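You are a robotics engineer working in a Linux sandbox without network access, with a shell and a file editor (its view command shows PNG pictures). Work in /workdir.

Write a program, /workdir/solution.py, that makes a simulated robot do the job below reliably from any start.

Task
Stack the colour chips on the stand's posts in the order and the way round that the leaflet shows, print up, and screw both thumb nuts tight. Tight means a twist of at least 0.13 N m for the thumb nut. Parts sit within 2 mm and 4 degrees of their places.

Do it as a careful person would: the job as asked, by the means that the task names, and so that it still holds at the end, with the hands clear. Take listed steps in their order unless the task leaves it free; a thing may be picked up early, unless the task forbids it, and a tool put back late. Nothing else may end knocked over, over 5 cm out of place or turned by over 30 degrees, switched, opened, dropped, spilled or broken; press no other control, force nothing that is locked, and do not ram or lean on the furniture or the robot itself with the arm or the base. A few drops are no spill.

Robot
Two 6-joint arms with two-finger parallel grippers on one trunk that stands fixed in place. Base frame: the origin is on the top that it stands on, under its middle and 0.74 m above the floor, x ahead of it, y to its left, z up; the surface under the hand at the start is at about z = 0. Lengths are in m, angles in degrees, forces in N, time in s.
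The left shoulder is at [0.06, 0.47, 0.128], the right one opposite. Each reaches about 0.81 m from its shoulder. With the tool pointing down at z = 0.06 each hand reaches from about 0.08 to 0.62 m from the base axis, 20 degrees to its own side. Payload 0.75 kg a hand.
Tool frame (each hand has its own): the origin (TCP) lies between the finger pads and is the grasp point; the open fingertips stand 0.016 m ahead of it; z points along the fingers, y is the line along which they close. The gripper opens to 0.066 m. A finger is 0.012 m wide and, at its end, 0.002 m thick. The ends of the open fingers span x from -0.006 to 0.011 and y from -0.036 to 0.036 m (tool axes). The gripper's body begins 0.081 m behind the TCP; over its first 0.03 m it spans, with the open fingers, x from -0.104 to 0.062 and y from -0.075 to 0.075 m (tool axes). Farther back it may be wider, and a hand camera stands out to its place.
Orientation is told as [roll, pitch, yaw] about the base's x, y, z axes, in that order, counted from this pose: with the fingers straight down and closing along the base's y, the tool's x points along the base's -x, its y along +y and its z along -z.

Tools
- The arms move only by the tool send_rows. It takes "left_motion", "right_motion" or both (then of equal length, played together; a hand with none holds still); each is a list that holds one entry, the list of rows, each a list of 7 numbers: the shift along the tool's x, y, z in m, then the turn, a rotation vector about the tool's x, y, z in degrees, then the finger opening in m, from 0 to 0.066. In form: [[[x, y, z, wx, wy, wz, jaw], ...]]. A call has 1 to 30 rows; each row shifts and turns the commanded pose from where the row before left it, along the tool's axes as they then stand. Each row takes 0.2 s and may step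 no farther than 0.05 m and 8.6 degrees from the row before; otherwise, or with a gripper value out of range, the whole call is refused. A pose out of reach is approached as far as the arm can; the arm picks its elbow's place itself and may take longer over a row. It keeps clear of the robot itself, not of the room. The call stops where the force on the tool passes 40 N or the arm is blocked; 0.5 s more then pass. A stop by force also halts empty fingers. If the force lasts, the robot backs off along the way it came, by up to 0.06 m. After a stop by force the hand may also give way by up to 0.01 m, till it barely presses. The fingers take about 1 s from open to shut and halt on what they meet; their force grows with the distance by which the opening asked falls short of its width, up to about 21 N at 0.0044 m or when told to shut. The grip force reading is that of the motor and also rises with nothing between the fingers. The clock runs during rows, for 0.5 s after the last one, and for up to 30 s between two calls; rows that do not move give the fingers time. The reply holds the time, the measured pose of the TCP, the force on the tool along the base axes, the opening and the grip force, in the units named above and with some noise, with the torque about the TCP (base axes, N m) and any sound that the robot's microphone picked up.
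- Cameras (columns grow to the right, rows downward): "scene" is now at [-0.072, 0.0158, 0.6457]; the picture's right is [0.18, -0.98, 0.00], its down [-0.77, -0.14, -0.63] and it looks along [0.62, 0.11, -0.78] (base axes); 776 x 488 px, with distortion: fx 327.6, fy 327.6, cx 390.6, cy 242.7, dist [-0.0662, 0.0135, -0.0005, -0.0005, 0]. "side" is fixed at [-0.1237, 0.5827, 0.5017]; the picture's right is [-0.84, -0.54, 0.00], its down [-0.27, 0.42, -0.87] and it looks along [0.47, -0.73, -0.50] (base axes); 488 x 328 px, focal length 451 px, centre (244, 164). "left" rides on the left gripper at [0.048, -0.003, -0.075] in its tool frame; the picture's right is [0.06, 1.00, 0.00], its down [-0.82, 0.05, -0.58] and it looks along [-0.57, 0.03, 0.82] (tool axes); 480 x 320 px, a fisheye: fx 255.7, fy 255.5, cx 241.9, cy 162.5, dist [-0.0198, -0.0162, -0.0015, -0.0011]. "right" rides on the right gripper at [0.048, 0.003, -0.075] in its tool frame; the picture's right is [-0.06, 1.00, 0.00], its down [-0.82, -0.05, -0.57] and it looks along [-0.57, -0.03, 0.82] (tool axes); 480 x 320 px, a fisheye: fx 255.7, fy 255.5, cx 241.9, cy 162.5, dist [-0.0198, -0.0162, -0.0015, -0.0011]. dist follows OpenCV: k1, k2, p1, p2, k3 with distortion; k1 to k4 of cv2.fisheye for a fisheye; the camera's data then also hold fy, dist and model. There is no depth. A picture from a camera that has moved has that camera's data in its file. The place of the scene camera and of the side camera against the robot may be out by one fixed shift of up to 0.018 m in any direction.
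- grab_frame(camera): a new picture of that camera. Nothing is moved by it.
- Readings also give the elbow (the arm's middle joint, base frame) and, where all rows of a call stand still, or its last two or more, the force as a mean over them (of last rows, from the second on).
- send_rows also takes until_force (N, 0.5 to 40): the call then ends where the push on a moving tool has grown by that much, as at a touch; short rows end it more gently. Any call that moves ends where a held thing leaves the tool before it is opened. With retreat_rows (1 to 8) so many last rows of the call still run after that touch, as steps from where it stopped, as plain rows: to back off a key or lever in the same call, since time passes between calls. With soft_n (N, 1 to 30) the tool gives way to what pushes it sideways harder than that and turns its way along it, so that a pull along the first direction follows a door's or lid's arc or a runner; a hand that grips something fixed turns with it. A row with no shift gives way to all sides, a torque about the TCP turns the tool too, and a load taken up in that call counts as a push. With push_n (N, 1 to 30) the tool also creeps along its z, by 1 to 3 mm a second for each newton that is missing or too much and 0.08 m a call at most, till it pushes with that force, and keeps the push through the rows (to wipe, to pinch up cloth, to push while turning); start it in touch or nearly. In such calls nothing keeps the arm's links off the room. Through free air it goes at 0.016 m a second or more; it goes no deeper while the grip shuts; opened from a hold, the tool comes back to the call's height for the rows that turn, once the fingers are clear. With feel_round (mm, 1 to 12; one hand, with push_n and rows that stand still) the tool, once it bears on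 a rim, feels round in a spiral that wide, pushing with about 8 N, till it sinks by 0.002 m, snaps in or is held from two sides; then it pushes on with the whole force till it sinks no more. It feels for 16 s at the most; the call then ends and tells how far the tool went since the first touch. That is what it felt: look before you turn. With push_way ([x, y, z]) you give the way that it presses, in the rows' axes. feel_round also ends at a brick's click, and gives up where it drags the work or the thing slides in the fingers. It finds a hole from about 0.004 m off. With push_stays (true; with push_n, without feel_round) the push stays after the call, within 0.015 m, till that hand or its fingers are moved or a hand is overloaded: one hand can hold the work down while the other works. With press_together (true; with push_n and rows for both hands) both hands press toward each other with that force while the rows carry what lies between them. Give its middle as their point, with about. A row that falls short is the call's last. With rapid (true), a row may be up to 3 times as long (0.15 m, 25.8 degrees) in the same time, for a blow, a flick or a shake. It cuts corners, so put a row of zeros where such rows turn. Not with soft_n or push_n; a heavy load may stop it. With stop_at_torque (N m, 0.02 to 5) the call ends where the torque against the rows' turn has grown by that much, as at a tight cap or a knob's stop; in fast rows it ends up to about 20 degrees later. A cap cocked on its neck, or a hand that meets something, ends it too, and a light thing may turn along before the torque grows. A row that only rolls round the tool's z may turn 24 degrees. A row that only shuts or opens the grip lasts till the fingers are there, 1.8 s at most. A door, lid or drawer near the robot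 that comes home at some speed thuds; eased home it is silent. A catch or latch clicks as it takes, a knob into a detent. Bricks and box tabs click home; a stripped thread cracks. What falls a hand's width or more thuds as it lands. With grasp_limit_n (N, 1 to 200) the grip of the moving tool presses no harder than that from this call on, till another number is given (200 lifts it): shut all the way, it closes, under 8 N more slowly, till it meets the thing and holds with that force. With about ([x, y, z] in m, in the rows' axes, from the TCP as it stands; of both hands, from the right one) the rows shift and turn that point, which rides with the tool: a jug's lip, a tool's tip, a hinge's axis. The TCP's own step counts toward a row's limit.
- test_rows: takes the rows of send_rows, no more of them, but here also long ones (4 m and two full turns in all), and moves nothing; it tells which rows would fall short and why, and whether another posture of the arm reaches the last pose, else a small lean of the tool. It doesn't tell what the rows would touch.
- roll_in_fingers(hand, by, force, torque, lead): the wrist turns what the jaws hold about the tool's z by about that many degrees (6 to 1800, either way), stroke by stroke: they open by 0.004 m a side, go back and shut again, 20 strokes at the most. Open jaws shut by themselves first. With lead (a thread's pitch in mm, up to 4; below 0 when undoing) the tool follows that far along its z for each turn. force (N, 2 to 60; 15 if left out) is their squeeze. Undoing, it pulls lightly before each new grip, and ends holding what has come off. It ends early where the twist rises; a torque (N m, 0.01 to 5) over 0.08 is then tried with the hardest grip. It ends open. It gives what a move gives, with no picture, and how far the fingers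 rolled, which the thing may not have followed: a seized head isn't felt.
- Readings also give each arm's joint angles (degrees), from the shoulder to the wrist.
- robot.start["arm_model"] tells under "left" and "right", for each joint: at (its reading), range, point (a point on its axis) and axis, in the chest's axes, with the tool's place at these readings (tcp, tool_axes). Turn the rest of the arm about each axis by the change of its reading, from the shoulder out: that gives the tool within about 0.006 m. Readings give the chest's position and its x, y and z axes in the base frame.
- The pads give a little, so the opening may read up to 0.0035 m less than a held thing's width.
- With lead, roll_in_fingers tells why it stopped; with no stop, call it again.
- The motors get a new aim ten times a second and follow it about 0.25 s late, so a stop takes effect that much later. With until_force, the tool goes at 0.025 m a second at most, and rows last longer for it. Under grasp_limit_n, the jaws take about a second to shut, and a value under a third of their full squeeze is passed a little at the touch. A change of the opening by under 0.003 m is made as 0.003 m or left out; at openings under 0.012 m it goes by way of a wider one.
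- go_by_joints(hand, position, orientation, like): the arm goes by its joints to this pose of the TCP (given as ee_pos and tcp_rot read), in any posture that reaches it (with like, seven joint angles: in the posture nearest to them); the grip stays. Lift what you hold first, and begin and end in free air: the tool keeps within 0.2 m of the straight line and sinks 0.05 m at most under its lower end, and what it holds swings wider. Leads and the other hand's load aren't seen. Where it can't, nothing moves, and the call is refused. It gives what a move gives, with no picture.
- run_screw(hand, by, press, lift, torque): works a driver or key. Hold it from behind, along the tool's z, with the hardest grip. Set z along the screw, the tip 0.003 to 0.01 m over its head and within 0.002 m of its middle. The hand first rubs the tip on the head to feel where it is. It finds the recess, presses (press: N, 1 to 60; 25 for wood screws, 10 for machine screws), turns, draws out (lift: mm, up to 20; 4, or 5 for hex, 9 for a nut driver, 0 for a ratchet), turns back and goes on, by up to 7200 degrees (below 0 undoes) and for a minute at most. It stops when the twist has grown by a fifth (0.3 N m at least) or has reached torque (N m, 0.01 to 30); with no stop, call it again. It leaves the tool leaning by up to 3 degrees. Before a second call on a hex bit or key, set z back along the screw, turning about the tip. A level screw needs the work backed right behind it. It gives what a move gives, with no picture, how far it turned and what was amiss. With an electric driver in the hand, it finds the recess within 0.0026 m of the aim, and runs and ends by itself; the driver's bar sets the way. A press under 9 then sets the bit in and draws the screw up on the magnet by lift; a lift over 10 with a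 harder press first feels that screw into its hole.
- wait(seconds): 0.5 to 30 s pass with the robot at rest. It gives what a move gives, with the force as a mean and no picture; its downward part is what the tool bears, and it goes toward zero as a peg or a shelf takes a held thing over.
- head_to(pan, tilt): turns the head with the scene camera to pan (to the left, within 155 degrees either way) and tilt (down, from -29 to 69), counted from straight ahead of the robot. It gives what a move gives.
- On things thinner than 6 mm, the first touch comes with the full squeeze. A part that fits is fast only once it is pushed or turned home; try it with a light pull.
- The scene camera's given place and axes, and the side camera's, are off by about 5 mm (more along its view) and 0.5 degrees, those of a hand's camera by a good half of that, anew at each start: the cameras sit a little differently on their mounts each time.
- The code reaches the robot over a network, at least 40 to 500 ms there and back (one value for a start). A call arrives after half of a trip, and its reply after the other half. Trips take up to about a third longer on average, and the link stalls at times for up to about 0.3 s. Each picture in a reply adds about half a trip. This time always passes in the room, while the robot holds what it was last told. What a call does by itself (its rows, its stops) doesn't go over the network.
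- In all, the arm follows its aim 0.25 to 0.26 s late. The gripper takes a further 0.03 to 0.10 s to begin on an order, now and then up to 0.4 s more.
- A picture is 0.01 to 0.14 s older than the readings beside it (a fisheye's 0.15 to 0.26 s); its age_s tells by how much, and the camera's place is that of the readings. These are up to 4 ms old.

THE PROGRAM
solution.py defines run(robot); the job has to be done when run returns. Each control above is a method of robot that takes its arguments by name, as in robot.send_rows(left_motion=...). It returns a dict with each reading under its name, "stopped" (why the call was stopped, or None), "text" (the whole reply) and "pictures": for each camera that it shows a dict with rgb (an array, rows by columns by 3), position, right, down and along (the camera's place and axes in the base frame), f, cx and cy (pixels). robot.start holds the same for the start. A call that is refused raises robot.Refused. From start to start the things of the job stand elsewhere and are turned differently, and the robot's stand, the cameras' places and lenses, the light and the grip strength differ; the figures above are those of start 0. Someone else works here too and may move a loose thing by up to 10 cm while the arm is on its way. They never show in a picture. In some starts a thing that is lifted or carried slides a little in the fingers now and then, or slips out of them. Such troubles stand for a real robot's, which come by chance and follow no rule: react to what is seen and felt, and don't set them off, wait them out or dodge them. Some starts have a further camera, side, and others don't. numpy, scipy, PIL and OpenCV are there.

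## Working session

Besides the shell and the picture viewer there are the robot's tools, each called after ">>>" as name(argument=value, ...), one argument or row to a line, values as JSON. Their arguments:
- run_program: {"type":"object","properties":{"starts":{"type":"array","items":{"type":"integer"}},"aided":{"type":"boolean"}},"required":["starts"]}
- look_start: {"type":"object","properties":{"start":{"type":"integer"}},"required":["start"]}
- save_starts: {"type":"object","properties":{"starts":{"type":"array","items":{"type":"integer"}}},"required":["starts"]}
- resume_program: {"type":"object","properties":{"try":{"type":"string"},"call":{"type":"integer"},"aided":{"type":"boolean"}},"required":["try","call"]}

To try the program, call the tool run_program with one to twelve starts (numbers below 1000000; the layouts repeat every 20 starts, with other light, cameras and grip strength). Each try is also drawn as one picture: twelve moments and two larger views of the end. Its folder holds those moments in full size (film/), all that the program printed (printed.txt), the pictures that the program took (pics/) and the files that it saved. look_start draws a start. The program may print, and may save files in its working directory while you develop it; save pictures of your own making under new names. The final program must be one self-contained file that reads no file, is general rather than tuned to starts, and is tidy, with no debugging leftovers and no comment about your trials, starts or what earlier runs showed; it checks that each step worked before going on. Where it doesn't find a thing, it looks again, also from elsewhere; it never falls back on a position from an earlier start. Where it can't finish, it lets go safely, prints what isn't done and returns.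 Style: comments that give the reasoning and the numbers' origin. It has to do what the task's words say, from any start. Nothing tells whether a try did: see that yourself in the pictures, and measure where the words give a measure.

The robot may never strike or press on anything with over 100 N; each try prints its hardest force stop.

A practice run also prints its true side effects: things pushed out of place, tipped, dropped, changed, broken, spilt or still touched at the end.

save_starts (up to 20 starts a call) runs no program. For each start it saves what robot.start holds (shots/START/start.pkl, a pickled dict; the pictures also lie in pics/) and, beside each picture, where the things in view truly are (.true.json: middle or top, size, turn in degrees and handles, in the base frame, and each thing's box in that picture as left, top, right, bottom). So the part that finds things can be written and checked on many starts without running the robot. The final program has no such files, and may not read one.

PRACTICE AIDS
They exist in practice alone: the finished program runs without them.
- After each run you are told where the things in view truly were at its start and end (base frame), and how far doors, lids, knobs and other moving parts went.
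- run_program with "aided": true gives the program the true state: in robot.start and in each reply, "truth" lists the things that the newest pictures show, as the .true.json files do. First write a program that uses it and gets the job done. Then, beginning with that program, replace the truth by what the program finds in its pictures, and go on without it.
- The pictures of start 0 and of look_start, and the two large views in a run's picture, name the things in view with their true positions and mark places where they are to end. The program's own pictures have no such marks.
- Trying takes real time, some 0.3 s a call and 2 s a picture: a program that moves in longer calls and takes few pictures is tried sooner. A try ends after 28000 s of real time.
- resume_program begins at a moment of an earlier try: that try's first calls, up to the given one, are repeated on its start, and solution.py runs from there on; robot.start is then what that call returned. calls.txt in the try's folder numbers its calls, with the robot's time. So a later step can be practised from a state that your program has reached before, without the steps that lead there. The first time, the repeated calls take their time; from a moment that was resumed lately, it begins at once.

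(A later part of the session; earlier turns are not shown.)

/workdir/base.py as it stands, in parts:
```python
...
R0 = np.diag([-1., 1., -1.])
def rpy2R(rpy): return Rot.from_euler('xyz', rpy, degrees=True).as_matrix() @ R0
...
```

```bash
cd /workdir; ls runs; cat > kin.py <<'EOF'
import numpy as np
from scipy.spatial.transform import Rotation as Rot
from base import rpy2R,R2rpy
class Kin:
    def __init__(s,start,h):
        m=start['arm_model'][h]; use=[0,1,3,4,5,6]; s.use=use
        o=np.array(start['chest position']); o=np.array([0,0,o[2]])
        s.q0=np.radians(m['at'])[use]; s.pt=np.array(m['point'])[use]+o
        a=np.array(m['axis'])[use]; s.ax=a/np.linalg.norm(a,axis=1)[:,None]
        s.p0=np.array(m['tcp'])+o; s.R0=Rot.from_matrix(np.array(m['tool_axes']).T).as_matrix()
    def fk(s,q):
        R=np.eye(3);t=np.zeros(3);A=[];Pn=[]
        for a,p,d in zip(s.ax,s.pt,q-s.q0):
            A.append(R@a);Pn.append(R@p+t)
            r=Rot.from_rotvec(a*d).as_matrix(); t=t+R@(p-r@p); R=R@r
        p=R@s.p0+t;A=np.array(A)
        return p,R@s.R0,np.vstack([np.cross(A,p-np.array(Pn)).T,A.T])
    def ik(s,p,R,q):
        for _ in range(20):
            pp,RR,J=s.fk(q); e=np.r_[p-pp,Rot.from_matrix(R@RR.T).as_rotvec()]
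            if np.abs(e).max()<1e-8:break
            q=q+np.linalg.solve(J.T@J+1e-7*np.eye(6),J.T@e)
        return q
EOF
python3 -c "
import pickle,numpy as np,glob
from kin import *
np.set_printoptions(precision=2,suppress=True,linewidth=200,floatmode='fixed',sign=' ')
st=pickle.load(open('shots/0/start.pkl','rb'))
T=pickle.load(open(sorted(glob.glob('runs/*/T.pkl'))[-1],'rb'))
K={h:Kin(st,h) for h in ('left','right')}
for i,t in enumerate(T):
    if 37<i<155 and i%3: continue
    h=t['h'];L=t['last'];k=K[h]
    q=np.radians(L[h+'_joint angles'])[k.use]
    qm=k.ik(np.array(L[h+'_ee_pos']),rpy2R(L[h+'_tcp_rot']),q);qc=k.ik(*t['cmd'],q)
    print(t['tag'],L['time_s'],np.round(t['cmd'][0]*1e3).astype(int),(np.array(L[h+'_ee_pos'])-t['cmd'][0])*1e3,np.degrees(qc-qm))
"
```

```text
002_start0
003_start0
go 3.6 [300 -55 135] [ 1.20  0.90 -6.10] [ 0.08 -1.17  0.72 -0.03 -0.49 -0.11]
wait 5.2 [300 -55 135] [ 1.00  1.00 -7.70] [ 0.06 -1.05  0.21 -0.05  0.12 -0.03]
wait 7.0 [300 -55 135] [ 0.90  0.80 -7.60] [ 0.06 -1.00  0.15 -0.05  0.13 -0.03]
wait 9.7 [300 -55 135] [ 0.80  0.60 -7.20] [ 0.07 -0.94  0.13 -0.05  0.09 -0.03]
wait 14.4 [300 -55 135] [ 0.70  0.30 -6.70] [ 0.09 -0.80 -0.01 -0.10  0.17  0.01]
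wait 23.1 [300 -55 135] [ 0.60  0.00 -5.50] [ 0.09 -0.59 -0.11 -0.06  0.20 -0.00]
wait 39.9 [300 -55 135] [ 0.30 -0.40 -3.90] [ 0.12 -0.31 -0.25 -0.16  0.24  0.04]
wait 70.6 [300 -55 135] [ 0.70 -0.40 -2.10] [ 0.17 -0.13 -0.19 -0.17  0.22  0.09]
s2 71.9 [300 -55 133] [ 0.90  0.00 -0.10] [ 0.15 -0.07  0.10 -0.14  0.01  0.07]
s2 72.9 [300 -55 131] [ 1.00  0.30  0.80] [ 0.15  0.05  0.07 -0.15  0.14  0.07]
s2 73.8 [300 -55 129] [ 1.30  0.80  2.40] [ 0.13  0.08  0.33 -0.12 -0.02  0.05]
s2 74.8 [300 -55 127] [ 1.30  1.00  3.30] [ 0.14  0.14  0.41 -0.17 -0.07  0.07]
s2 76.1 [300 -55 125] [ 0.90  0.70  3.40] [ 0.12  0.24  0.26 -0.17 -0.02  0.05]
s2 77.0 [300 -55 123] [ 1.00  0.70  3.90] [ 0.11  0.35  0.18 -0.13  0.08  0.04]
s2 78.0 [300 -55 121] [ 1.10  0.90  4.80] [ 0.11  0.34  0.38 -0.13 -0.10  0.04]
s2 79.4 [300 -55 123] [ 1.00  0.80  2.40] [ 0.11  0.28  0.00 -0.13  0.33  0.03]
s2 80.4 [300 -55 125] [ 0.60 -0.20  0.10] [ 0.14  0.17 -0.25 -0.15  0.34  0.06]
s2 81.3 [300 -55 127] [-0.30 -1.20 -1.90] [ 0.11  0.11 -0.55 -0.18  0.34  0.04]
s2 82.3 [300 -55 129] [-0.70 -2.10 -3.50] [ 0.10  0.04 -0.74 -0.11  0.29  0.02]
s2 83.5 [300 -55 131] [-0.80 -2.20 -4.60] [ 0.09  0.04 -0.95 -0.11  0.50  0.01]
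s2 84.5 [300 -55 133] [-1.00 -2.10 -4.80] [ 0.08 -0.06 -0.83 -0.15  0.35  0.01]
s2 85.5 [300 -55 135] [-1.00 -2.50 -5.70] [ 0.09 -0.07 -0.98 -0.10  0.42  0.00]
s2 86.8 [300 -55 137] [-0.90 -1.70 -5.30] [ 0.07 -0.15 -0.79 -0.15  0.39 -0.01]
s2 87.7 [300 -55 139] [-0.80 -2.20 -6.30] [ 0.13 -0.19 -0.91 -0.18  0.42  0.05]
s2 88.6 [300 -55 141] [-0.80 -1.80 -6.50] [ 0.10 -0.26 -0.83 -0.18  0.41  0.03]
s2 89.5 [300 -55 143] [-0.40 -1.60 -6.70] [ 0.13 -0.34 -0.75 -0.18  0.40  0.05]
s2 90.5 [300 -55 145] [-0.70 -1.20 -6.50] [ 0.08 -0.37 -0.66 -0.18  0.35 -0.00]
s2 91.4 [300 -55 147] [-0.90 -1.90 -7.00] [ 0.08 -0.28 -0.89 -0.13  0.41 -0.01]
s2 92.3 [300 -55 149] [-0.70 -1.40 -7.20] [ 0.07 -0.40 -0.75 -0.13  0.38 -0.02]
s2 93.6 [300 -55 147] [-0.70 -1.30 -4.80] [ 0.06 -0.37 -0.34 -0.13 -0.07 -0.02]
s2 94.5 [300 -55 145] [-0.10 -0.50 -2.80] [ 0.10 -0.31 -0.05 -0.20 -0.11  0.02]
s2 95.5 [300 -55 143] [ 0.60  0.40 -0.50] [ 0.11 -0.23  0.27 -0.17 -0.14  0.03]
s2 96.5 [300 -55 141] [ 0.70  0.50 -0.20] [ 0.10 -0.15  0.20 -0.14 -0.01  0.01]
s2 97.7 [300 -55 139] [ 0.60  1.10  0.80] [ 0.04 -0.12  0.35 -0.10 -0.05 -0.05]
s2 98.7 [300 -55 137] [ 0.80  1.20  1.90] [ 0.07 -0.06  0.47 -0.15 -0.14 -0.01]
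s2 99.6 [300 -55 135] [ 0.60  1.10  2.70] [ 0.08  0.06  0.42 -0.20 -0.13  0.00]
wait 130.7 [300 -55 135] [-0.10  0.20  0.20] [ 0.03  0.01  0.03 -0.14  0.00  0.05]
s0 131.7 [298 -55 135] [ 0.80  0.80  0.30] [ 0.09 -0.20  0.37 -0.14 -0.14  0.11]
s0 133.6 [294 -55 135] [ 1.40  0.70 -3.50] [ 0.17 -0.61  0.31 -0.16 -0.02  0.20]
s0 136.8 [288 -55 135] [ 0.90  0.30 -6.90] [ 0.16 -0.86  0.04 -0.20  0.14  0.19]
s0 140.0 [290 -55 135] [-1.50  0.20 -6.20] [-0.12 -0.54 -0.34 -0.11  0.25 -0.21]
s0 143.2 [296 -55 135] [-2.30 -1.10 -3.20] [-0.11  0.11 -0.79 -0.17  0.36 -0.28]
s0 146.4 [302 -55 135] [-1.80 -1.00  1.70] [-0.06  0.62 -0.66 -0.15  0.31 -0.14]
s0 149.3 [308 -55 135] [-2.40 -1.30  1.10] [-0.10  0.73 -0.96 -0.15  0.50 -0.18]
s0 152.1 [314 -55 135] [-2.40 -0.90  1.10] [-0.12  0.66 -0.87 -0.16  0.46 -0.20]
s0 155.3 [308 -55 135] [ 1.10  0.00  0.30] [ 0.19 -0.02  0.10 -0.19  0.05  0.21]
s0 158.4 [302 -55 135] [ 1.20  0.70 -4.40] [ 0.15 -0.62  0.16 -0.16  0.14  0.17]
s1 191.4 [300 -57 135] [ 0.10  1.40 -3.60] [-0.01 -0.61  0.29 -0.16 -0.00  0.11]
s1 194.3 [300 -63 135] [-0.80  1.40 -6.80] [-0.09 -0.88  0.09 -0.18  0.11 -0.16]
s1 197.5 [300 -69 135] [ 0.00  1.70 -7.40] [-0.03 -1.04  0.21 -0.18  0.14 -0.10]
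s1 200.7 [300 -63 135] [-0.50 -1.70 -2.00] [ 0.13  0.22 -0.74 -0.17  0.41  0.15]
s1 203.8 [300 -57 135] [-0.30 -2.00  2.30] [ 0.15  0.65 -0.60 -0.15  0.21  0.17]
s1 207.1 [300 -51 135] [ 0.00 -2.60  1.40] [ 0.22  0.71 -0.89 -0.15  0.43  0.24]
s1 209.9 [300 -45 135] [-0.70 -2.40  1.90] [ 0.13  0.78 -0.90 -0.15  0.39  0.05]
s1 213.1 [300 -43 135] [-0.50 -0.20  1.30] [ 0.02  0.32 -0.28 -0.15  0.22 -0.06]
s1 215.9 [300 -49 135] [-0.60  1.90 -5.50] [-0.11 -0.85  0.33 -0.15 -0.03 -0.19]
s1 219.1 [300 -55 135] [-0.60  1.50 -6.70] [-0.10 -0.98  0.29 -0.14 -0.08 -0.17]
r0 252.0 [300 -55 135] [-0.70 -1.90 -1.90] [ 0.13  0.20 -0.69 -0.21  0.25  0.05]
r0 254.9 [300 -55 135] [-0.10 -2.70  1.80] [ 0.27  0.79 -0.92 -0.28  0.44  0.10]
r0 258.0 [300 -55 135] [ 0.30  1.10  0.30] [-0.06 -0.03  0.10  0.07  0.20 -0.27]
r0 261.2 [300 -55 135] [ 0.10  1.10 -3.60] [-0.07 -0.81  0.62  0.04 -0.47 -0.38]
r0 264.2 [300 -55 135] [ 0.10  0.90 -7.60] [-0.05 -1.16  0.41  0.02 -0.28  0.04]
r0 267.5 [300 -55 135] [-1.20 -1.20 -6.40] [ 0.07 -0.49 -0.44 -0.31  0.06  0.22]
r0 270.3 [300 -55 135] [-0.90 -1.40 -1.60] [ 0.18  0.28 -0.77 -0.45  0.45  0.44]
r1 273.7 [300 -55 135] [ 0.30 -0.50  0.10] [ 0.28 -0.15  0.27 -0.53 -0.41  0.66]
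r1 276.8 [300 -55 135] [-0.10  0.70 -0.70] [-0.09 -0.27  0.30  0.10 -0.21 -0.31]
r1 279.8 [300 -55 135] [-0.60 -1.00 -0.70] [-0.08  0.14 -0.36  0.19  0.10  0.09]
r1 283.1 [300 -55 135] [-1.50 -2.00  0.70] [-0.16  0.60 -0.82  0.31  0.29 -0.10]
r1 285.9 [300 -55 135] [-1.00 -1.60  1.20] [-0.06  0.41 -0.43  0.14 -0.01 -0.08]
r1 289.1 [300 -55 135] [ 0.50  0.10  1.00] [ 0.10 -0.02  0.22 -0.14 -0.17  0.22]
r2 292.3 [300 -55 135] [ 0.20  0.30 -0.70] [ 0.07 -0.34  0.41 -0.16 -0.39  0.29]
r2 295.2 [300 -55 135] [ 0.20  0.10 -0.80] [ 0.08 -0.30  0.33 -0.17 -0.35  0.31]
r2 298.4 [300 -55 135] [ 0.30  0.30 -1.00] [ 0.08 -0.35  0.38 -0.17 -0.34 -0.10]
r2 301.2 [300 -55 135] [ 0.20  0.20 -1.10] [ 0.05 -0.39  0.42 -0.11 -0.44  0.07]
r2 304.5 [300 -55 135] [ 0.20  0.10 -1.10] [ 0.08 -0.31  0.29 -0.16 -0.30 -0.40]
r2 307.9 [300 -55 135] [ 0.20  0.10 -1.00] [ 0.08 -0.31  0.31 -0.15 -0.33 -0.00]
r2 310.7 [300 -55 135] [ 0.20  0.10 -1.00] [ 0.04 -0.27  0.24 -0.07 -0.25  0.35]
rand 314.1 [ 306 -117  122] [-0.34  2.93 -5.66] [-0.02 -0.98  0.46 -0.47  0.14 -0.16]
rand 318.0 [303 -43 153] [ 0.50 -0.02 -7.02] [ 0.21 -0.86  0.05 -0.40 -0.10  0.42]
rand 321.1 [ 333 -155  164] [-1.59 -1.07  1.12] [ 0.11  0.60 -0.67 -0.37  0.35  0.14]
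rand 323.0 [266 -92 122] [-1.27  1.17  7.20] [-0.11  0.82  0.22 -0.25 -0.16  0.08]
rand 324.7 [304 -99 180] [ 1.75 -0.19 -5.53] [ 0.06 -0.74  0.07  0.31  0.00  0.03]
rand 326.7 [313 -98 128] [ 0.19  0.47  6.59] [ 0.12  0.60  0.36 -0.31 -0.34  0.24]
rand 328.6 [288 -18 176] [-2.10 -0.42  0.56] [-0.19  0.61 -0.95 -0.01  0.55  0.13]
rand 330.7 [ 301 -106  143] [ 0.48  0.53 -3.70] [-0.00 -0.72  0.36  0.04 -0.33 -0.41]
rand 333.6 [240 -27 167] [ 0.52 -3.22  1.57] [ 0.10  0.73 -0.84  0.32  0.22  0.34]
rand 335.5 [ 270 -136  147] [ 0.17  2.46 -3.42] [ 0.03 -0.88  0.54 -0.37 -0.15  0.28]
rand 338.4 [ 279 -128  125] [-2.25 -1.56  1.35] [-0.12  0.62 -0.58 -0.07  0.12 -0.19]
rand 340.4 [254  -9 142] [-2.54 -1.24  1.29] [-0.18  0.72 -0.99 -0.12  0.41 -0.16]
rand 341.9 [283  -7 150] [-0.15 -2.33  1.91] [-0.08  0.45 -0.43  0.46 -0.17 -0.44]
rand 343.8 [344 -86 165] [ 1.73  1.89 -5.86] [ 0.05 -1.57  1.39 -0.05 -1.00  0.38]
rand 350.0 [ 290   77  163] [-1.16  1.60  0.63] [-0.11  0.61 -0.86  0.14  0.43 -0.06]
rand 352.1 [ 351  124  121] [ 2.51 -0.09  4.72] [ 0.07  0.19  0.71  0.35 -0.36 -0.15]
rand 355.4 [ 258  125  173] [ 1.65 -1.43 -4.90] [ 0.12 -1.04  0.47  0.00 -0.19 -0.23]
rand 358.6 [ 336  115  136] [-0.53  2.09  1.33] [-0.03  0.24 -0.12  0.31 -0.41  0.32]
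rand 362.5 [ 245   76  157] [ 1.64  2.20 -5.76] [ 0.10 -0.20 -0.75  0.51  0.58 -0.31]
rand 364.5 [ 331   33  176] [ 1.25  1.15  0.35] [-0.01 -0.16  0.43  0.52 -0.42  0.24]
rand 366.4 [ 281   16  178] [ 0.68 -1.66 -9.56] [ 0.04 -1.39  0.52 -0.12 -0.29  0.57]
rand 368.4 [347 -25 127] [ 1.43  1.53  0.23] [-0.06 -0.23  0.52  0.75 -0.58  0.23]
rand 370.1 [ 337   42  137] [ 2.53 -0.30 -9.81] [ 0.04 -1.36  0.49  0.43 -0.05  0.30]
rand 372.4 [ 355    4  153] [-3.79 11.12 -8.66] [   18.25   675.22 -1375.82    -7.33   681.38     7.13]
```

```bash
cd /workdir
cat > geo.py <<'EOF'
# development: fit of the kit's geometry
import numpy as np, cv2, pickle
from scipy.spatial.transform import Rotation as Rot
from scipy.ndimage import map_coordinates
def rv(v): return cv2.Rodrigues(np.asarray(v,float))[0]
class View:
    def __init__(s,pic):
        s.rgb=pic['rgb']; s.img=s.rgb.astype(np.float32)
        s.C=np.array(pic['position'],float)
        s.R=Rot.from_matrix(np.column_stack([pic['right'],pic['down'],pic['along']])).as_matrix()
        s.C0,s.R0=s.C.copy(),s.R.copy()
        s.f=np.array([pic['f'],pic.get('fy',pic['f'])]); s.c=np.array([pic['cx'],pic['cy']]); s.k=np.array(pic.get('dist',np.zeros(5))); s.fish=pic.get('model')=='fisheye'
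    def lens(s,Q):
        if s.fish:
            r=np.hypot(Q[...,0],Q[...,1])+1e-12; t=np.arctan2(r,Q[...,2]); t=np.minimum(t,1.35); t2=t*t; k=s.k
            d=t*(1+t2*(k[0]+t2*(k[1]+t2*(k[2]+t2*k[3]))))
            return Q[...,:2]*(d/r)[...,None]*s.f+s.c
        x=Q[...,0]/Q[...,2];y=Q[...,1]/Q[...,2];r2=x*x+y*y;k=s.k;g=1+r2*(k[0]+r2*(k[1]+r2*k[4]))
        return np.stack([x*g+2*k[2]*x*y+k[3]*(r2+2*x*x),y*g+k[2]*(r2+2*y*y)+2*k[3]*x*y],-1)*s.f+s.c
    def proj(s,X,C=None,R=None):
        return s.lens((X-(s.C if C is None else C))@(s.R if R is None else R))
    def sample(s,uv,img=None):
        uv=uv.astype(np.float32)
        return cv2.remap(s.img if img is None else img,uv[...,0],uv[...,1],cv2.INTER_CUBIC,borderMode=cv2.BORDER_REPLICATE)
    def top(s,x0,x1,y0,y1,z,res):
        xs=np.arange(x1,x0,-res);ys=np.arange(y1,y0,-res)
        X=np.stack(np.broadcast_arrays(xs[:,None],ys[None,:],z),-1)
        return np.clip(s.sample(s.proj(X)),0,255).astype(np.uint8)
EOF
cat > t1.py <<'EOF'
from geo import *
from scipy.optimize import least_squares
L=pickle.load(open('runs/002_start0/log.pkl','rb'))
v=View(L[12]['r']['pictures']['right'])
uv=(np.array([[447,73],[444,238],[248,87],[102,117],[137,248],[441,344],[437,424]])+0.5)/1.7-0.5
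ch=np.array([[.28,-.167],[.28,-.167],[.28,-.241],[.28,-.315],[.28,-.315],[.408,-.167],[.408,-.167]]);w=[0,1,0,0,1,0,1]
def f(p):
    X=np.c_[ch[:,0]+np.array([-.031,p[6]])[w],ch[:,1],np.full(7,.019)]
    return (v.proj(X,v.C0+p[:3],rv(p[3:6])@v.R0)-uv).ravel()
r=least_squares(f,[0,0,0,0,0,0,.037]);print(r.x[:3]*1e3,np.degrees(r.x[3:6]),r.x[6],r.fun.round(1))
v.C=v.C0+r.x[:3];v.R=rv(r.x[3:6])@v.R0
im=v.top(.22,.34,-.28,-.13,.019,0.0001)[...,::-1].copy()
for k in range(0,1500,100):
    cv2.line(im,(k,0),(k,1200),(255,255,255),1);cv2.line(im,(0,k),(1500,k),(255,255,255),1)
cv2.imwrite('v/a.png',cv2.resize(im,None,fx=.8,fy=.8,interpolation=cv2.INTER_AREA))
EOF
python3 t1.py
```

```text
[-3.18340895 -2.04369185 -3.54196945] [0.9788567  0.21311108 2.63889391] 0.036827419484077056 [ 0.   0.4  0.2 -0.2 -0.3 -0.3  0.1 -0.1  0.1  0.2 -0.1 -0.1  0.1  0.1]
```

View /workdir/v/a.png

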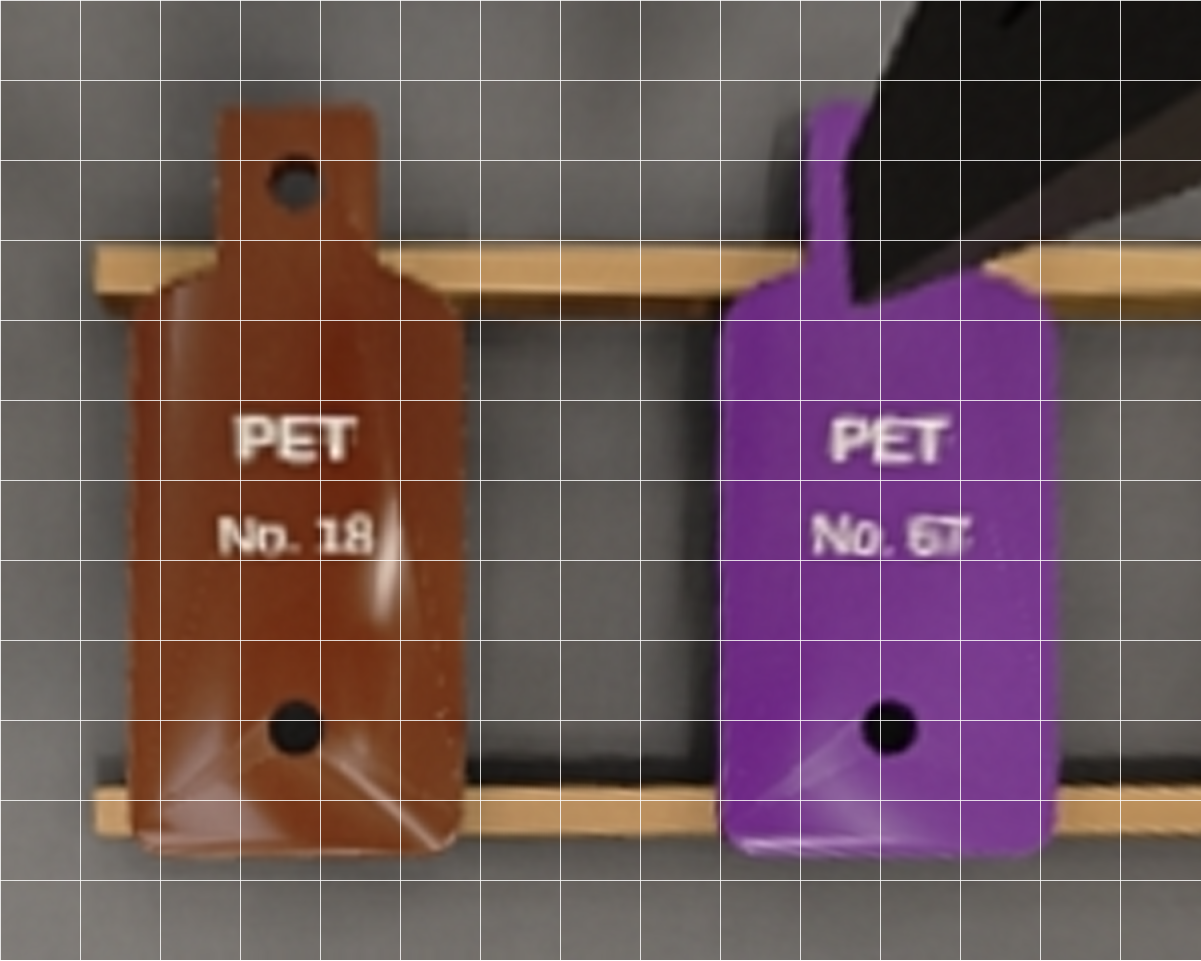

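```bash
cd /workdir; cat > ba.py <<'EOF'
from geo import *
from scipy.optimize import least_squares
from scipy.sparse import lil_matrix
import sys
mm=1e-3
G0=dict(bx=140,by=335,bz=8,r1=-41.5,r2=26.4,rw=3,rz=16,row1=-65,row2=63,c1=112,cs=74,cw=21,cn=-47,cf=47,nw=10,h1=-31,h2=37,hr=3.5,cz=19,cb=16,
 sx=-13,sl=65,sw=45,sz=18,p0=-45,p1=15,p2=41,pw=15,pn=8,pz=28,sy=0,py=0)
names=list(G0)
def line(a,b,n):
    t=(np.arange(n)+.5)/n; a=np.array(a,float);b=np.array(b,float)
    d=(b-a)/np.linalg.norm(b-a)
    return a+t[:,None]*(b-a),np.tile([d[1],-d[0]],(n,1))
def model(g):
    S=[]
    def add(tag,PN,z0,z1,off=(0,0)):
        P,N=PN;S.append((np.c_[P+off,N,np.full(len(P),z0),np.full(len(P),z1)],[tag]*len(P)))
    def rect(tag,x0,x1,y0,y1,z0,z1,nx,ny,m=1.5):
        if nx: add(tag,line((x0+m,y0),(x1-m,y0),nx),z0,z1);add(tag,line((x1-m,y1),(x0+m,y1),nx),z0,z1)
        if ny: add(tag,line((x1,y0+m),(x1,y1-m),ny),z0,z1);add(tag,line((x0,y1-m),(x0,y0+m),ny),z0,z1)
    rect('board',-g['bx'],g['bx'],-g['by'],g['by'],-999,g['bz'],30,80)
    rect('base',g['sx']-g['sl'],g['sx']+g['sl'],g['sy']-g['sw'],g['sy']+g['sw'],-999,g['sz'],40,30,4)
    rect('ped',g['p0'],g['p1'],g['py']-g['pw'],g['py']+g['pw'],g['pz'],g['pz'],20,0)
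    add('ped',line((g['p0'],13),(g['p0'],-13),10),g['pz'],g['pz'])
    add('ped',line((g['p1'],10),(g['p1'],14),2),g['pz'],g['pz']);add('ped',line((g['p1'],-14),(g['p1'],-10),2),g['pz'],g['pz'])
    add('ped',line((g['p2'],-7),(g['p2'],7),6),g['pz'],g['pz'])
    rect('ped',g['p1'],g['p2'],g['py']-g['pn'],g['py']+g['pn'],g['pz'],g['pz'],8,0)
    for row in (g['row1'],g['row2']):
        for sg in (1,-1):
            for r in (g['r1'],g['r2']):
                for k in range(2):
                    y=sg*(149+74*k); rect('rail',row+r-g['rw'],row+r+g['rw'],y-12,y+12,g['rz'],g['rz'],0,6)
            for k in range(3):
                if row>0 and sg<0 and k==1: continue
                o=(row,sg*(g['c1']+k*g['cs']));z=(g['cb'],g['cz'])
                rect('chip',o[0]-41,o[0]+18,o[1]-g['cw'],o[1]+g['cw'],*z,16,0)
                rect('chip',o[0]+29,o[0]+45,o[1]-g['nw'],o[1]+g['nw'],*z,5,0)
                add('chip',line((g['cn'],15),(g['cn'],-15),10),*z,o);add('chip',line((g['cf'],-7),(g['cf'],7),5),*z,o)
                a=np.arange(10)*np.pi/5;c=np.c_[np.cos(a),np.sin(a)]
                for h in ('h1','h2'): add('hole',(c*g['hr']+(g[h],0),-c),*z,o)
    A=np.vstack([s[0] for s in S]);A[:,[0,1,4,5]]*=mm;A[:,:2]+=(.345,-.055)
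    return A,np.array(sum((s[1] for s in S),[]))
def pts(A,C):
    face=((C[:2]-A[:,:2])*A[:,2:4]).sum(1)>0
    X=np.c_[A[:,:2],np.where(face,A[:,4],A[:,5])]
    return X,np.c_[-A[:,3],A[:,2],0*A[:,0]]
def hitbox(X,C,lo,hi):
    D=C-X+1e-12;a=(lo-X)/D;b=(hi-X)/D
    t0=np.minimum(a,b).max(1);t1=np.maximum(a,b).min(1)
    return (t1>t0)&(t1>0.02)
def fmask(v):
    g=cv2.GaussianBlur(v.img.max(2),(0,0),1)
    m=np.zeros((320,480),np.uint8)
    P=np.array([[[0,310],[90,310],[275,195],[300,240],[235,544],[0,544]],[[816,290],[740,270],[565,180],[545,225],[640,544],[816,544]]])/1.7
    for p in P:
        if v.hand=='left': p=p*[-1,1]+[484,0]
        cv2.fillPoly(m,[p.astype(np.int32)],1)
    m=cv2.dilate(m,np.ones((9,9)) if v.hand=='right' else np.ones((25,25)))
    yy,xx=np.mgrid[:320,:480];m[np.hypot(xx-242,yy-162)>255]=1;m[:4]=m[-4:]=1;m[:,:4]=m[:,-4:]=1
    return m
def vis(v,A,tag):
    X,T=pts(A,v.C);uv=v.proj(X);t=v.proj(X+T*1e-4)-uv;t/=np.linalg.norm(t,axis=1)[:,None]+1e-12;n=np.c_[-t[:,1],t[:,0]]
    ok=(X[:,2]>-0.1)&(v.mask[np.clip(uv[:,1],0,319).astype(int),np.clip(uv[:,0],0,479).astype(int)]==0)
    o=np.array([.345,-.055,0])
    ok&=~(hitbox(X,v.C,o+[-.048,-.018,0],o+[.044,.018,.029])&(tag!='ped'))
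    ok&=~(hitbox(X,v.C,o+[-.08,-.047,0],o+[.054,.047,.018])&(tag!='ped')&(tag!='base'))
    for x in (-.034,.034): ok&=~hitbox(X,v.C,o+[x-.005,-.005,0],o+[x+.005,.005,.076])
    d=(v.C-X);d/=d[:,2:]; ok&=~((tag=='hole')&((np.hypot(d[:,0],d[:,1])>1.1)))
    return X,uv,n,ok
def search(v,uv,n,w):
    s=np.arange(-w-1,w+1.01,.25);I=v.sample(uv[:,None]+s[None,:,None]*n[:,None])
    g=np.linalg.norm(I[:,4:]-I[:,:-4],axis=2);s=s[2:-2]
    k=np.argmax(g[:,2:-2]*np.exp(-.5*(s[2:-2]/w/.9)**2),1)+2;i=np.arange(len(k))
    for _ in range(2): k=np.clip(k+(g[i,k+1]>g[i,k])*1-(g[i,k-1]>g[i,k])*1,2,len(s)-3)
    a,b,c=g[i,k-2],g[i,k],g[i,k+2]
    return s[k]+np.clip(.25*(a-c)/(a-2*b+c-1e-9),-.3,.3),b*(b>=a)*(b>=c)
def fit(v,A,tag,ws=(8,5,3,2,2)):
    for w in ws:
        X,uv,n,ok=vis(v,A,tag);d,g=search(v,uv,n,w);ok&=g>12
        tg=uv+n*d[:,None]
        f=lambda p:((v.proj(X[ok],v.C+p[:3]*.1,rv(p[3:])@v.R)-tg[ok])*n[ok]).sum(1)
        r=least_squares(f,np.zeros(6),loss='cauchy',f_scale=w/6)
        v.C=v.C+r.x[:3]*.1;v.R=rv(r.x[3:])@v.R
    v.obs=(ok,tg,n);v.res=r.fun
def coarse(v,A,tag):
    X,uv,n,ok=vis(v,A,tag);X=X[ok][::2];n=n[ok][::2]
    b=cv2.GaussianBlur(v.img,(0,0),2.5);gx=cv2.Sobel(b,-1,1,0)/8;gy=cv2.Sobel(b,-1,0,1)/8
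    a=np.radians(np.arange(-7,7.1,1));W=np.stack(np.meshgrid(a,a,a[::2]),-1).reshape(-1,3)
    Rs=v.R@Rot.from_rotvec(W).as_matrix();U=v.lens((X-v.C)@Rs)
    x=np.clip(U[...,0]+.5,0,479).astype(int);y=np.clip(U[...,1]+.5,0,319).astype(int)
    sc=np.minimum(np.linalg.norm(gx[y,x]*n[:,:1]+gy[y,x]*n[:,1:],axis=2),10).sum(1)
    v.R=Rs[sc.argmax()]
def load():
    V=[]
    for f in ('runs/002_start0/log.pkl','runs/003_start0/log.pkl'):
        for k,l in enumerate(pickle.load(open(f,'rb'))):
            if l['cam'] not in('left','right') or ('002' in f and (k<6 or k in(15,16,17,18))): continue
            v=View(l['r']['pictures'][l['cam']]);v.hand=l['cam'];v.mask=fmask(v);v.l=l;V.append(v)
    return V
if __name__=='__main__':
    V=load();g=dict(G0);A,tag=model(g)
    for v in V: coarse(v,A,tag);fit(v,A,tag)
    U=[v for v in V if v.l['tag'] in('','rand','go') and np.median(abs(v.res))<.6];print(len(U),len(V))
    free=[n for n in names if n not in('cs','c1','row1','cz')]
    for it,w in enumerate((6,4,3,2,2)):
        for v in U: fit(v,A,tag,(w,))
        def f(p):
            gg=dict(g);gg.update(zip(free,p));A,_=model(gg);q=p[len(free):].reshape(-1,6);out=[]
            for v,q in zip(U,q):
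                ok,tg,n=v.obs;X,_=pts(A[ok],v.C);out.append(((v.proj(X,v.C+q[:3]*mm,rv(q[3:]*.01)@v.R)-tg[ok])*n[ok]).sum(1))
            return np.concatenate(out)
        p=np.r_[[g[n] for n in free],np.zeros(6*len(U))];idx=np.concatenate([np.full(v.obs[0].sum(),i) for i,v in enumerate(U)]);nf=len(free)
        for _ in range(5):
            r=f(p);J=np.zeros((len(r),len(p)))
            for j in range(nf): q=p.copy();q[j]+=.01;J[:,j]=(f(q)-r)/.01
            for j in range(6): q=p.copy();q[nf+j::6]+=.01;J[np.arange(len(r)),nf+6*idx+j]=(f(q)-r)/.01
            W=1/(1+(r/(w/6))**2);p=p-np.linalg.solve((J.T*W)@J+1e-3*np.eye(len(p)),(J.T*W)@r)
        g.update(zip(free,p));A,tag=model(g)
        for v,q in zip(U,p[nf:].reshape(-1,6)): v.C=v.C+q[:3]*mm;v.R=rv(q[3:]*.01)@v.R
        print(np.median(abs(r)))
    print({k:round(float(x),2) for k,x in g.items()})
    tg=np.concatenate([tag[v.obs[0]] for v in U])
    for t in set(tg): print(t,(tg==t).sum(),np.median(abs(r[tg==t])).round(2),np.median(r[tg==t]).round(2))
    for v in V: fit(v,A,tag,(3,2,2))
    pickle.dump((g,[(v.C,v.R,np.median(abs(v.res))) for v in V]),open('ba.pkl','wb'))
    ims=[]
    for v in (V[3],V[4]):
        X,uv,n,ok=vis(v,A,tag);im=cv2.resize(v.rgb[...,::-1],None,fx=3,fy=3,interpolation=cv2.INTER_CUBIC)
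        for u in uv[ok]: cv2.circle(im,tuple(((u+.5)*3).astype(int)),1,(0,255,0),-1)
        ims.append(im[:760,300:1100])
    cv2.imwrite('v/a.png',np.hstack(ims))
EOF
time python3 ba.py
```

```text
32 67
0.17492653250405873
0.15035498464100314
0.1479826805497434
0.1430712829309817
0.14374015504204068
{'bx': 139.86, 'by': 334.82, 'bz': 7.27, 'r1': -41.0, 'r2': 27.94, 'rw': 2.98, 'rz': 15.68, 'row1': -65.0, 'row2': 62.99, 'c1': 112.0, 'cs': 74.0, 'cw': 21.06, 'cn': -47.09, 'cf': 47.04, 'nw': 10.07, 'h1': -30.93, 'h2': 37.1, 'hr': 3.26, 'cz': 19.0, 'cb': 18.86, 'sx': -13.06, 'sl': 65.0, 'sw': 44.93, 'sz': 18.64, 'p0': -41.43, 'p1': 9.95, 'p2': 36.12, 'pw': 14.79, 'pn': 7.94, 'pz': 29.39, 'sy': -0.01, 'py': 0.01}
ped 1448 0.19 -0.02
hole 1829 0.17 -0.01
board 2008 0.1 -0.0
base 1780 0.13 -0.0
chip 8708 0.16 -0.01
rail 2777 0.1 -0.01
real	0m24.863s
user	0m26.891s
sys	0m1.087s
```

View /workdir/v/a.png

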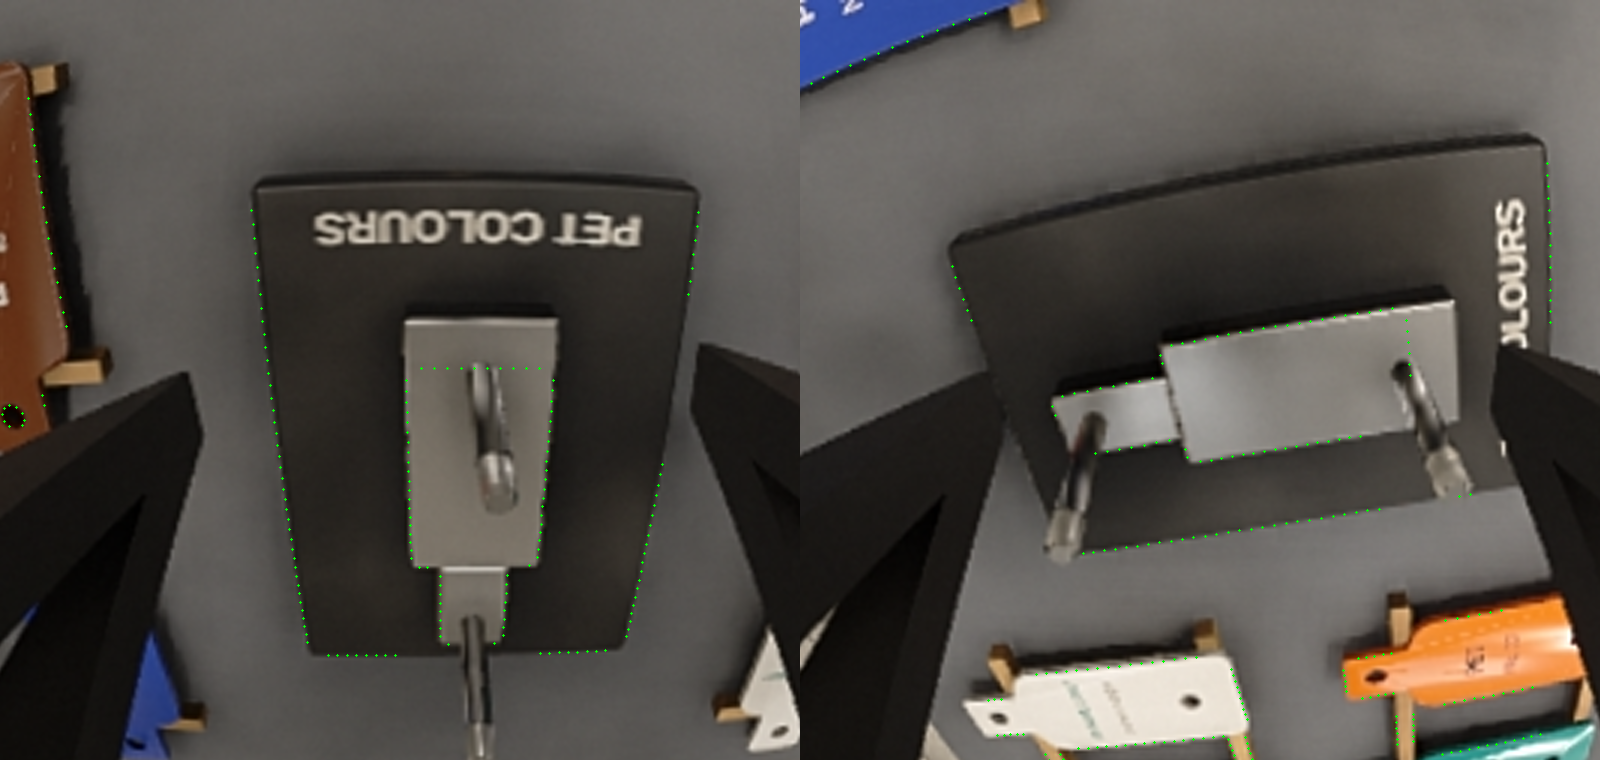

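```bash
cd /workdir; sed -i 's/p0=-45,p1=15,p2=41/p0=-53,p1=10,p2=36/; s/for x in (-.034,.034)/for x in (-.041,.027)/; s/cb=16/cb=19/; s/r1=-41.5,r2=26.4/r1=-41,r2=28/;s/pz=28/pz=29.5/' ba.py; python3 ba.py | tail -7 | head -1
cat > t2.py <<'EOF'
from ba import *
from base import rpy2R
np.set_printoptions(precision=2,suppress=True,linewidth=200,floatmode='fixed',sign=' ')
V=load();g,Ps=pickle.load(open('ba.pkl','rb'))
for v,(C,R,e) in zip(V,Ps):
    v.C,v.R=C,R;L=v.l['last'];h=v.hand
    t=v.R0.T@(np.array(L[h+'_ee_pos'])-v.C0)
    print(h[0],v.l['tag'],np.round(np.array(L[h+'_ee_pos'])*1e3),np.round(L[h+'_tcp_rot']).astype(int),'dTCP',(C+R@t-v.C0-v.R0@t)*1e3,'dR',Rot.from_matrix(R@v.R0.T).as_rotvec(degrees=True),round(e,2))
rows=[]
for x in (-.041,.027):
  ims=[]
  for v in [V[3],V[4],V[5]]+[V[i] for i in (43,46,48,50)]:
    P=np.array([.345+x,-.055,0]);d=P-v.C;d[2]=0;d/=np.linalg.norm(d);s=np.array([d[1],-d[0],0])
    X=P+np.arange(-.01,.01,.0001)[None,:,None]*s+np.arange(.08,.025,-.0001)[:,None,None]*np.array([0,0,1])
    im=np.clip(v.sample(v.proj(X))*1.3,0,255).astype(np.uint8)[...,::-1].copy()
    for k in (70,130): im[::6,k]=(0,255,0)
    for k in (60,170,500): im[k,::6]=(0,255,255)
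    cv2.putText(im,'%d'%np.degrees(np.arctan2(d[1],d[0])),(3,14),0,.5,(0,255,255));ims.append(im)
  rows.append(np.hstack(ims))
cv2.imwrite('v/a.png',np.vstack(rows))
EOF
python3 t2.py
```

```text
{'bx': 139.84, 'by': 334.82, 'bz': 7.28, 'r1': -40.99, 'r2': 27.94, 'rw': 2.98, 'rz': 15.71, 'row1': -65.0, 'row2': 62.96, 'c1': 112.0, 'cs': 74.0, 'cw': 21.06, 'cn': -47.07, 'cf': 47.03, 'nw': 10.07, 'h1': -30.92, 'h2': 37.1, 'hr': 3.27, 'cz': 19.0, 'cb': 18.87, 'sx': -13.06, 'sl': 65.0, 'sw': 44.93, 'sz': 18.64, 'p0': -51.79, 'p1': 9.97, 'p2': 36.11, 'pw': 14.78, 'pn': 7.95, 'pz': 29.34, 'sy': -0.02, 'py': 0.01}
r  [342.00 -65.00 163.00] [ 0  0  0] dTCP [-3.68  0.85 -4.20] dR [ 0.90 -0.21  2.77] 0.16
r  [340.00 -66.00 130.00] [ 0  0  0] dTCP [-4.43  0.73 -3.99] dR [ 0.83  0.02  2.68] 0.15
r  [340.00 -66.00 108.00] [ 1  0  0] dTCP [-4.29  0.87 -4.12] dR [ 0.78 -0.03  2.64] 0.18
r  [289.00 -67.00  95.00] [-1  0  0] dTCP [-4.13  1.89 -4.17] dR [ 0.88  0.11  2.68] 0.2
r  [339.00 -88.00 102.00] [  0   0  80] dTCP [-1.11  1.74 -4.35] dR [ 0.87 -0.14  2.69] 0.16
r  [ 340.00 -121.00   66.00] [  1 -24  90] dTCP [ 2.43  3.60 -3.88] dR [ 0.58 -1.45  1.96] 0.27
r  [ 278.00 -182.00  104.00] [ 0  1  0] dTCP [-3.62  1.72 -4.11] dR [ 0.82 -0.02  2.59] 0.16
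r  [ 281.00 -178.00   57.00] [ 1  0  0] dTCP [-2.98  1.58 -4.03] dR [ 0.71 -0.02  2.46] 0.22
r go [301.00 -54.00 129.00] [-1  0  0] dTCP [-4.80  0.89 -2.67] dR [ 0.73  0.11  2.58] 0.16
r wait [301.00 -55.00 133.00] [ 0  0  0] dTCP [-4.69  1.20 -4.31] dR [ 0.86  0.05  2.70] 0.16
r s2 [301.00 -54.00 130.00] [ 0  0  0] dTCP [-4.85  1.14 -4.31] dR [ 0.85  0.04  2.68] 0.17
r s2 [301.00 -54.00 126.00] [ 1  0  0] dTCP [-4.77  1.28 -4.14] dR [ 0.83 -0.01  2.68] 0.16
r s2 [299.00 -57.00 126.00] [ 0  0  0] dTCP [-4.78  0.74 -4.38] dR [ 0.87  0.03  2.67] 0.16
r s2 [299.00 -58.00 129.00] [ 0  0  0] dTCP [-4.74  1.09 -4.34] dR [ 0.86  0.07  2.68] 0.16
r s2 [299.00 -56.00 142.00] [-1  0  0] dTCP [-4.71  0.82 -4.27] dR [ 0.86  0.09  2.71] 0.15
r s2 [301.00 -54.00 141.00] [ 0  0  0] dTCP [-4.98  0.88 -4.20] dR [ 0.83  0.02  2.71] 0.17
r s2 [301.00 -54.00 138.00] [ 0  0  0] dTCP [-4.66  1.09 -4.46] dR [ 0.84  0.05  2.72] 0.16
r s0 [293.00 -54.00 130.00] [ 0  0  0] dTCP [-4.66  1.25 -4.22] dR [ 0.84  0.12  2.66] 0.16
r s0 [287.00 -54.00 129.00] [ 0  0  0] dTCP [-5.04  1.21 -4.31] dR [ 0.87  0.11  2.70] 0.17
r s0 [292.00 -57.00 130.00] [ 0  0  0] dTCP [-4.96  0.95 -4.26] dR [ 0.86  0.05  2.68] 0.17
r s0 [298.00 -56.00 136.00] [ 0  0  0] dTCP [-4.80  0.98 -4.77] dR [ 0.84  0.03  2.69] 0.17
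r s0 [312.00 -56.00 136.00] [ 0  0  0] dTCP [-4.60  0.83 -4.42] dR [ 0.86  0.01  2.72] 0.17
r s0 [307.00 -54.00 134.00] [ 0  0  0] dTCP [-4.58  1.09 -4.10] dR [ 0.82  0.04  2.70] 0.17
r s0 [301.00 -55.00 129.00] [ 0  0  0] dTCP [-4.98  0.83 -4.18] dR [ 0.86  0.07  2.71] 0.18
r s1 [299.00 -62.00 128.00] [ 0  0  0] dTCP [-4.97  0.95 -4.36] dR [ 0.86  0.04  2.69] 0.17
r s1 [300.00 -67.00 128.00] [ 0  0  0] dTCP [-4.55  1.46 -4.83] dR [ 0.82  0.04  2.70] 0.16
r s1 [299.00 -63.00 136.00] [ 0  0  0] dTCP [-4.83  0.99 -4.21] dR [ 0.85  0.01  2.68] 0.15
r s1 [300.00 -57.00 137.00] [ 0  0  0] dTCP [-4.82  0.70 -4.32] dR [ 0.84  0.04  2.70] 0.15
r s1 [300.00 -44.00 136.00] [ 0  0  0] dTCP [-4.70  0.62 -4.43] dR [ 0.84  0.04  2.74] 0.16
r s1 [299.00 -47.00 130.00] [ 0  0  0] dTCP [-4.73  0.76 -4.21] dR [ 0.86  0.08  2.68] 0.16
r s1 [299.00 -54.00 128.00] [-1  0  0] dTCP [-5.27  0.93 -4.31] dR [ 0.86  0.04  2.69] 0.17
r r0 [300.00 -58.00 137.00] [-2  0  0] dTCP [-4.82  0.79 -4.27] dR [ 0.88  0.23  2.68] 0.16
r r0 [301.00 -54.00 133.00] [ 0  0  0] dTCP [-4.99  1.01 -4.43] dR [ 0.85  0.08  2.71] 0.16
r r0 [300.00 -54.00 128.00] [ 1  0  0] dTCP [-4.57  1.45 -4.26] dR [ 0.84 -0.02  2.68] 0.16
r r0 [299.00 -56.00 133.00] [ 0  0  0] dTCP [-4.61  1.10 -4.41] dR [ 0.85  0.03  2.71] 0.16
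r r1 [300.00 -54.00 134.00] [ 0 -2  0] dTCP [-5.01  1.09 -4.19] dR [ 0.78  0.07  2.69] 0.16
r r1 [298.00 -56.00 135.00] [ 0  0  0] dTCP [-4.49  1.08 -4.31] dR [ 0.78 -0.04  2.71] 0.16
r r1 [299.00 -57.00 136.00] [ 0  2  0] dTCP [-4.83  1.13 -4.28] dR [ 0.93  0.01  2.71] 0.16
r r1 [300.00 -55.00 134.00] [ 0  0  0] dTCP [-4.94  0.96 -4.47] dR [ 0.87  0.04  2.70] 0.16
r r2 [300.00 -55.00 134.00] [ 0  0 -2] dTCP [-4.83  0.93 -4.22] dR [ 0.85  0.04  2.69] 0.16
r r2 [300.00 -55.00 134.00] [ 0  0  0] dTCP [-4.81  0.97 -4.32] dR [ 0.87  0.06  2.70] 0.16
r r2 [300.00 -55.00 134.00] [ 0  0  2] dTCP [-4.67  1.07 -4.52] dR [ 0.84  0.11  2.71] 0.16
r r2 [300.00 -55.00 134.00] [ 0  0  0] dTCP [-4.82  0.86 -4.18] dR [ 0.84  0.05  2.69] 0.16
r rand [ 306.00 -114.00  117.00] [-11   8  41] dTCP [-2.96  0.21 -4.27] dR [ 0.77  0.70  2.60] 0.1
r rand [303.00 -43.00 146.00] [ 10   8 -50] dTCP [-5.27  3.35 -3.24] dR [ 0.80 -0.47  2.64] 0.12
r rand [ 331.00 -156.00  165.00] [-7  9  4] dTCP [-4.30  0.40 -4.62] dR [ 1.28  0.27  2.67] 0.15
r rand [265.00 -91.00 129.00] [-8  4 15] dTCP [-4.19  0.32 -3.59] dR [ 0.99  0.61  2.68] 0.16
r rand [306.00 -99.00 174.00] [ 11   5  15] dTCP [-3.43  0.81 -3.91] dR [ 0.95 -0.62  2.59] 0.14
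r rand [313.00 -97.00 135.00] [  6   1 -19] dTCP [-4.66  2.17 -3.89] dR [ 0.80 -0.25  2.64] 0.15
r rand [286.00 -18.00 177.00] [ -3   2 -18] dTCP [-6.40  0.28 -4.75] dR [ 1.00  0.31  2.82] 0.12
r rand [ 302.00 -105.00  140.00] [ 9 -6 12] dTCP [-3.18  1.94 -3.48] dR [ 0.67 -0.66  2.57] 0.14
r rand [241.00 -30.00 169.00] [ -6   9 -44] dTCP [-6.75  1.73 -3.50] dR [ 1.42  0.11  2.71] 0.11
r rand [ 270.00 -134.00  144.00] [  6  -6 -45] dTCP [-5.45  3.31 -3.45] dR [ 0.48  0.27  2.65] 0.12
r rand [ 276.00 -130.00  127.00] [ 2 -5 17] dTCP [-3.33  1.81 -4.08] dR [ 0.70 -0.31  2.49] 0.14
r rand [251.00 -10.00 143.00] [-9  3 43] dTCP [-3.71 -0.74 -4.86] dR [ 0.64  0.71  2.80] 0.11
r rand [283.00 -10.00 152.00] [-2  3 49] dTCP [-2.71 -0.38 -4.04] dR [ 0.78  0.29  2.68] 0.11
r rand [346.00 -84.00 160.00] [  0   2  29] dTCP [-3.15  0.20 -3.83] dR [ 0.90 -0.07  2.74] 0.12
l rand [ 289.00   78.00  163.00] [10 -9 23] dTCP [ 6.33 10.78 -0.41] dR [ 3.22  2.56 -1.66] 0.17
l rand [ 354.00  124.00  126.00] [  8  11  46] dTCP [ 4.27  9.07 -0.56] dR [ 1.51  2.75 -2.97] 0.16
l rand [ 260.00  123.00  168.00] [  8   0 -26] dTCP [ 7.01  7.77 -1.43] dR [ 2.89  2.04 -1.89] 0.16
l rand [ 336.00  117.00  137.00] [ 1 -2 43] dTCP [ 4.98  9.98 -1.92] dR [ 2.62  2.67 -2.17] 0.15
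l rand [ 246.00   79.00  151.00] [-11   6 -48] dTCP [ 5.94  6.19 -2.18] dR [ 1.78  1.88 -2.71] 0.14
l rand [ 332.00   34.00  176.00] [-10   8 -44] dTCP [ 5.71  7.77 -2.03] dR [ 1.72  2.03 -3.10] 0.14
l rand [ 282.00   14.00  168.00] [  2  -5 -26] dTCP [ 7.30  8.52 -2.92] dR [ 2.92  1.71 -2.13] 0.14
l rand [348.00 -23.00 128.00] [-4  2  5] dTCP [ 6.57 10.08 -3.53] dR [ 2.68  1.82 -2.74] 0.17
l rand [ 340.00   42.00  128.00] [-1  8 12] dTCP [ 6.37  8.68 -1.68] dR [ 2.02  2.22 -2.82] 0.14
l rand [ 351.00   15.00  144.00] [  2   8 -22] dTCP [ 4.64 11.48 -0.71] dR [ 1.78  1.97 -2.92] 0.14
```

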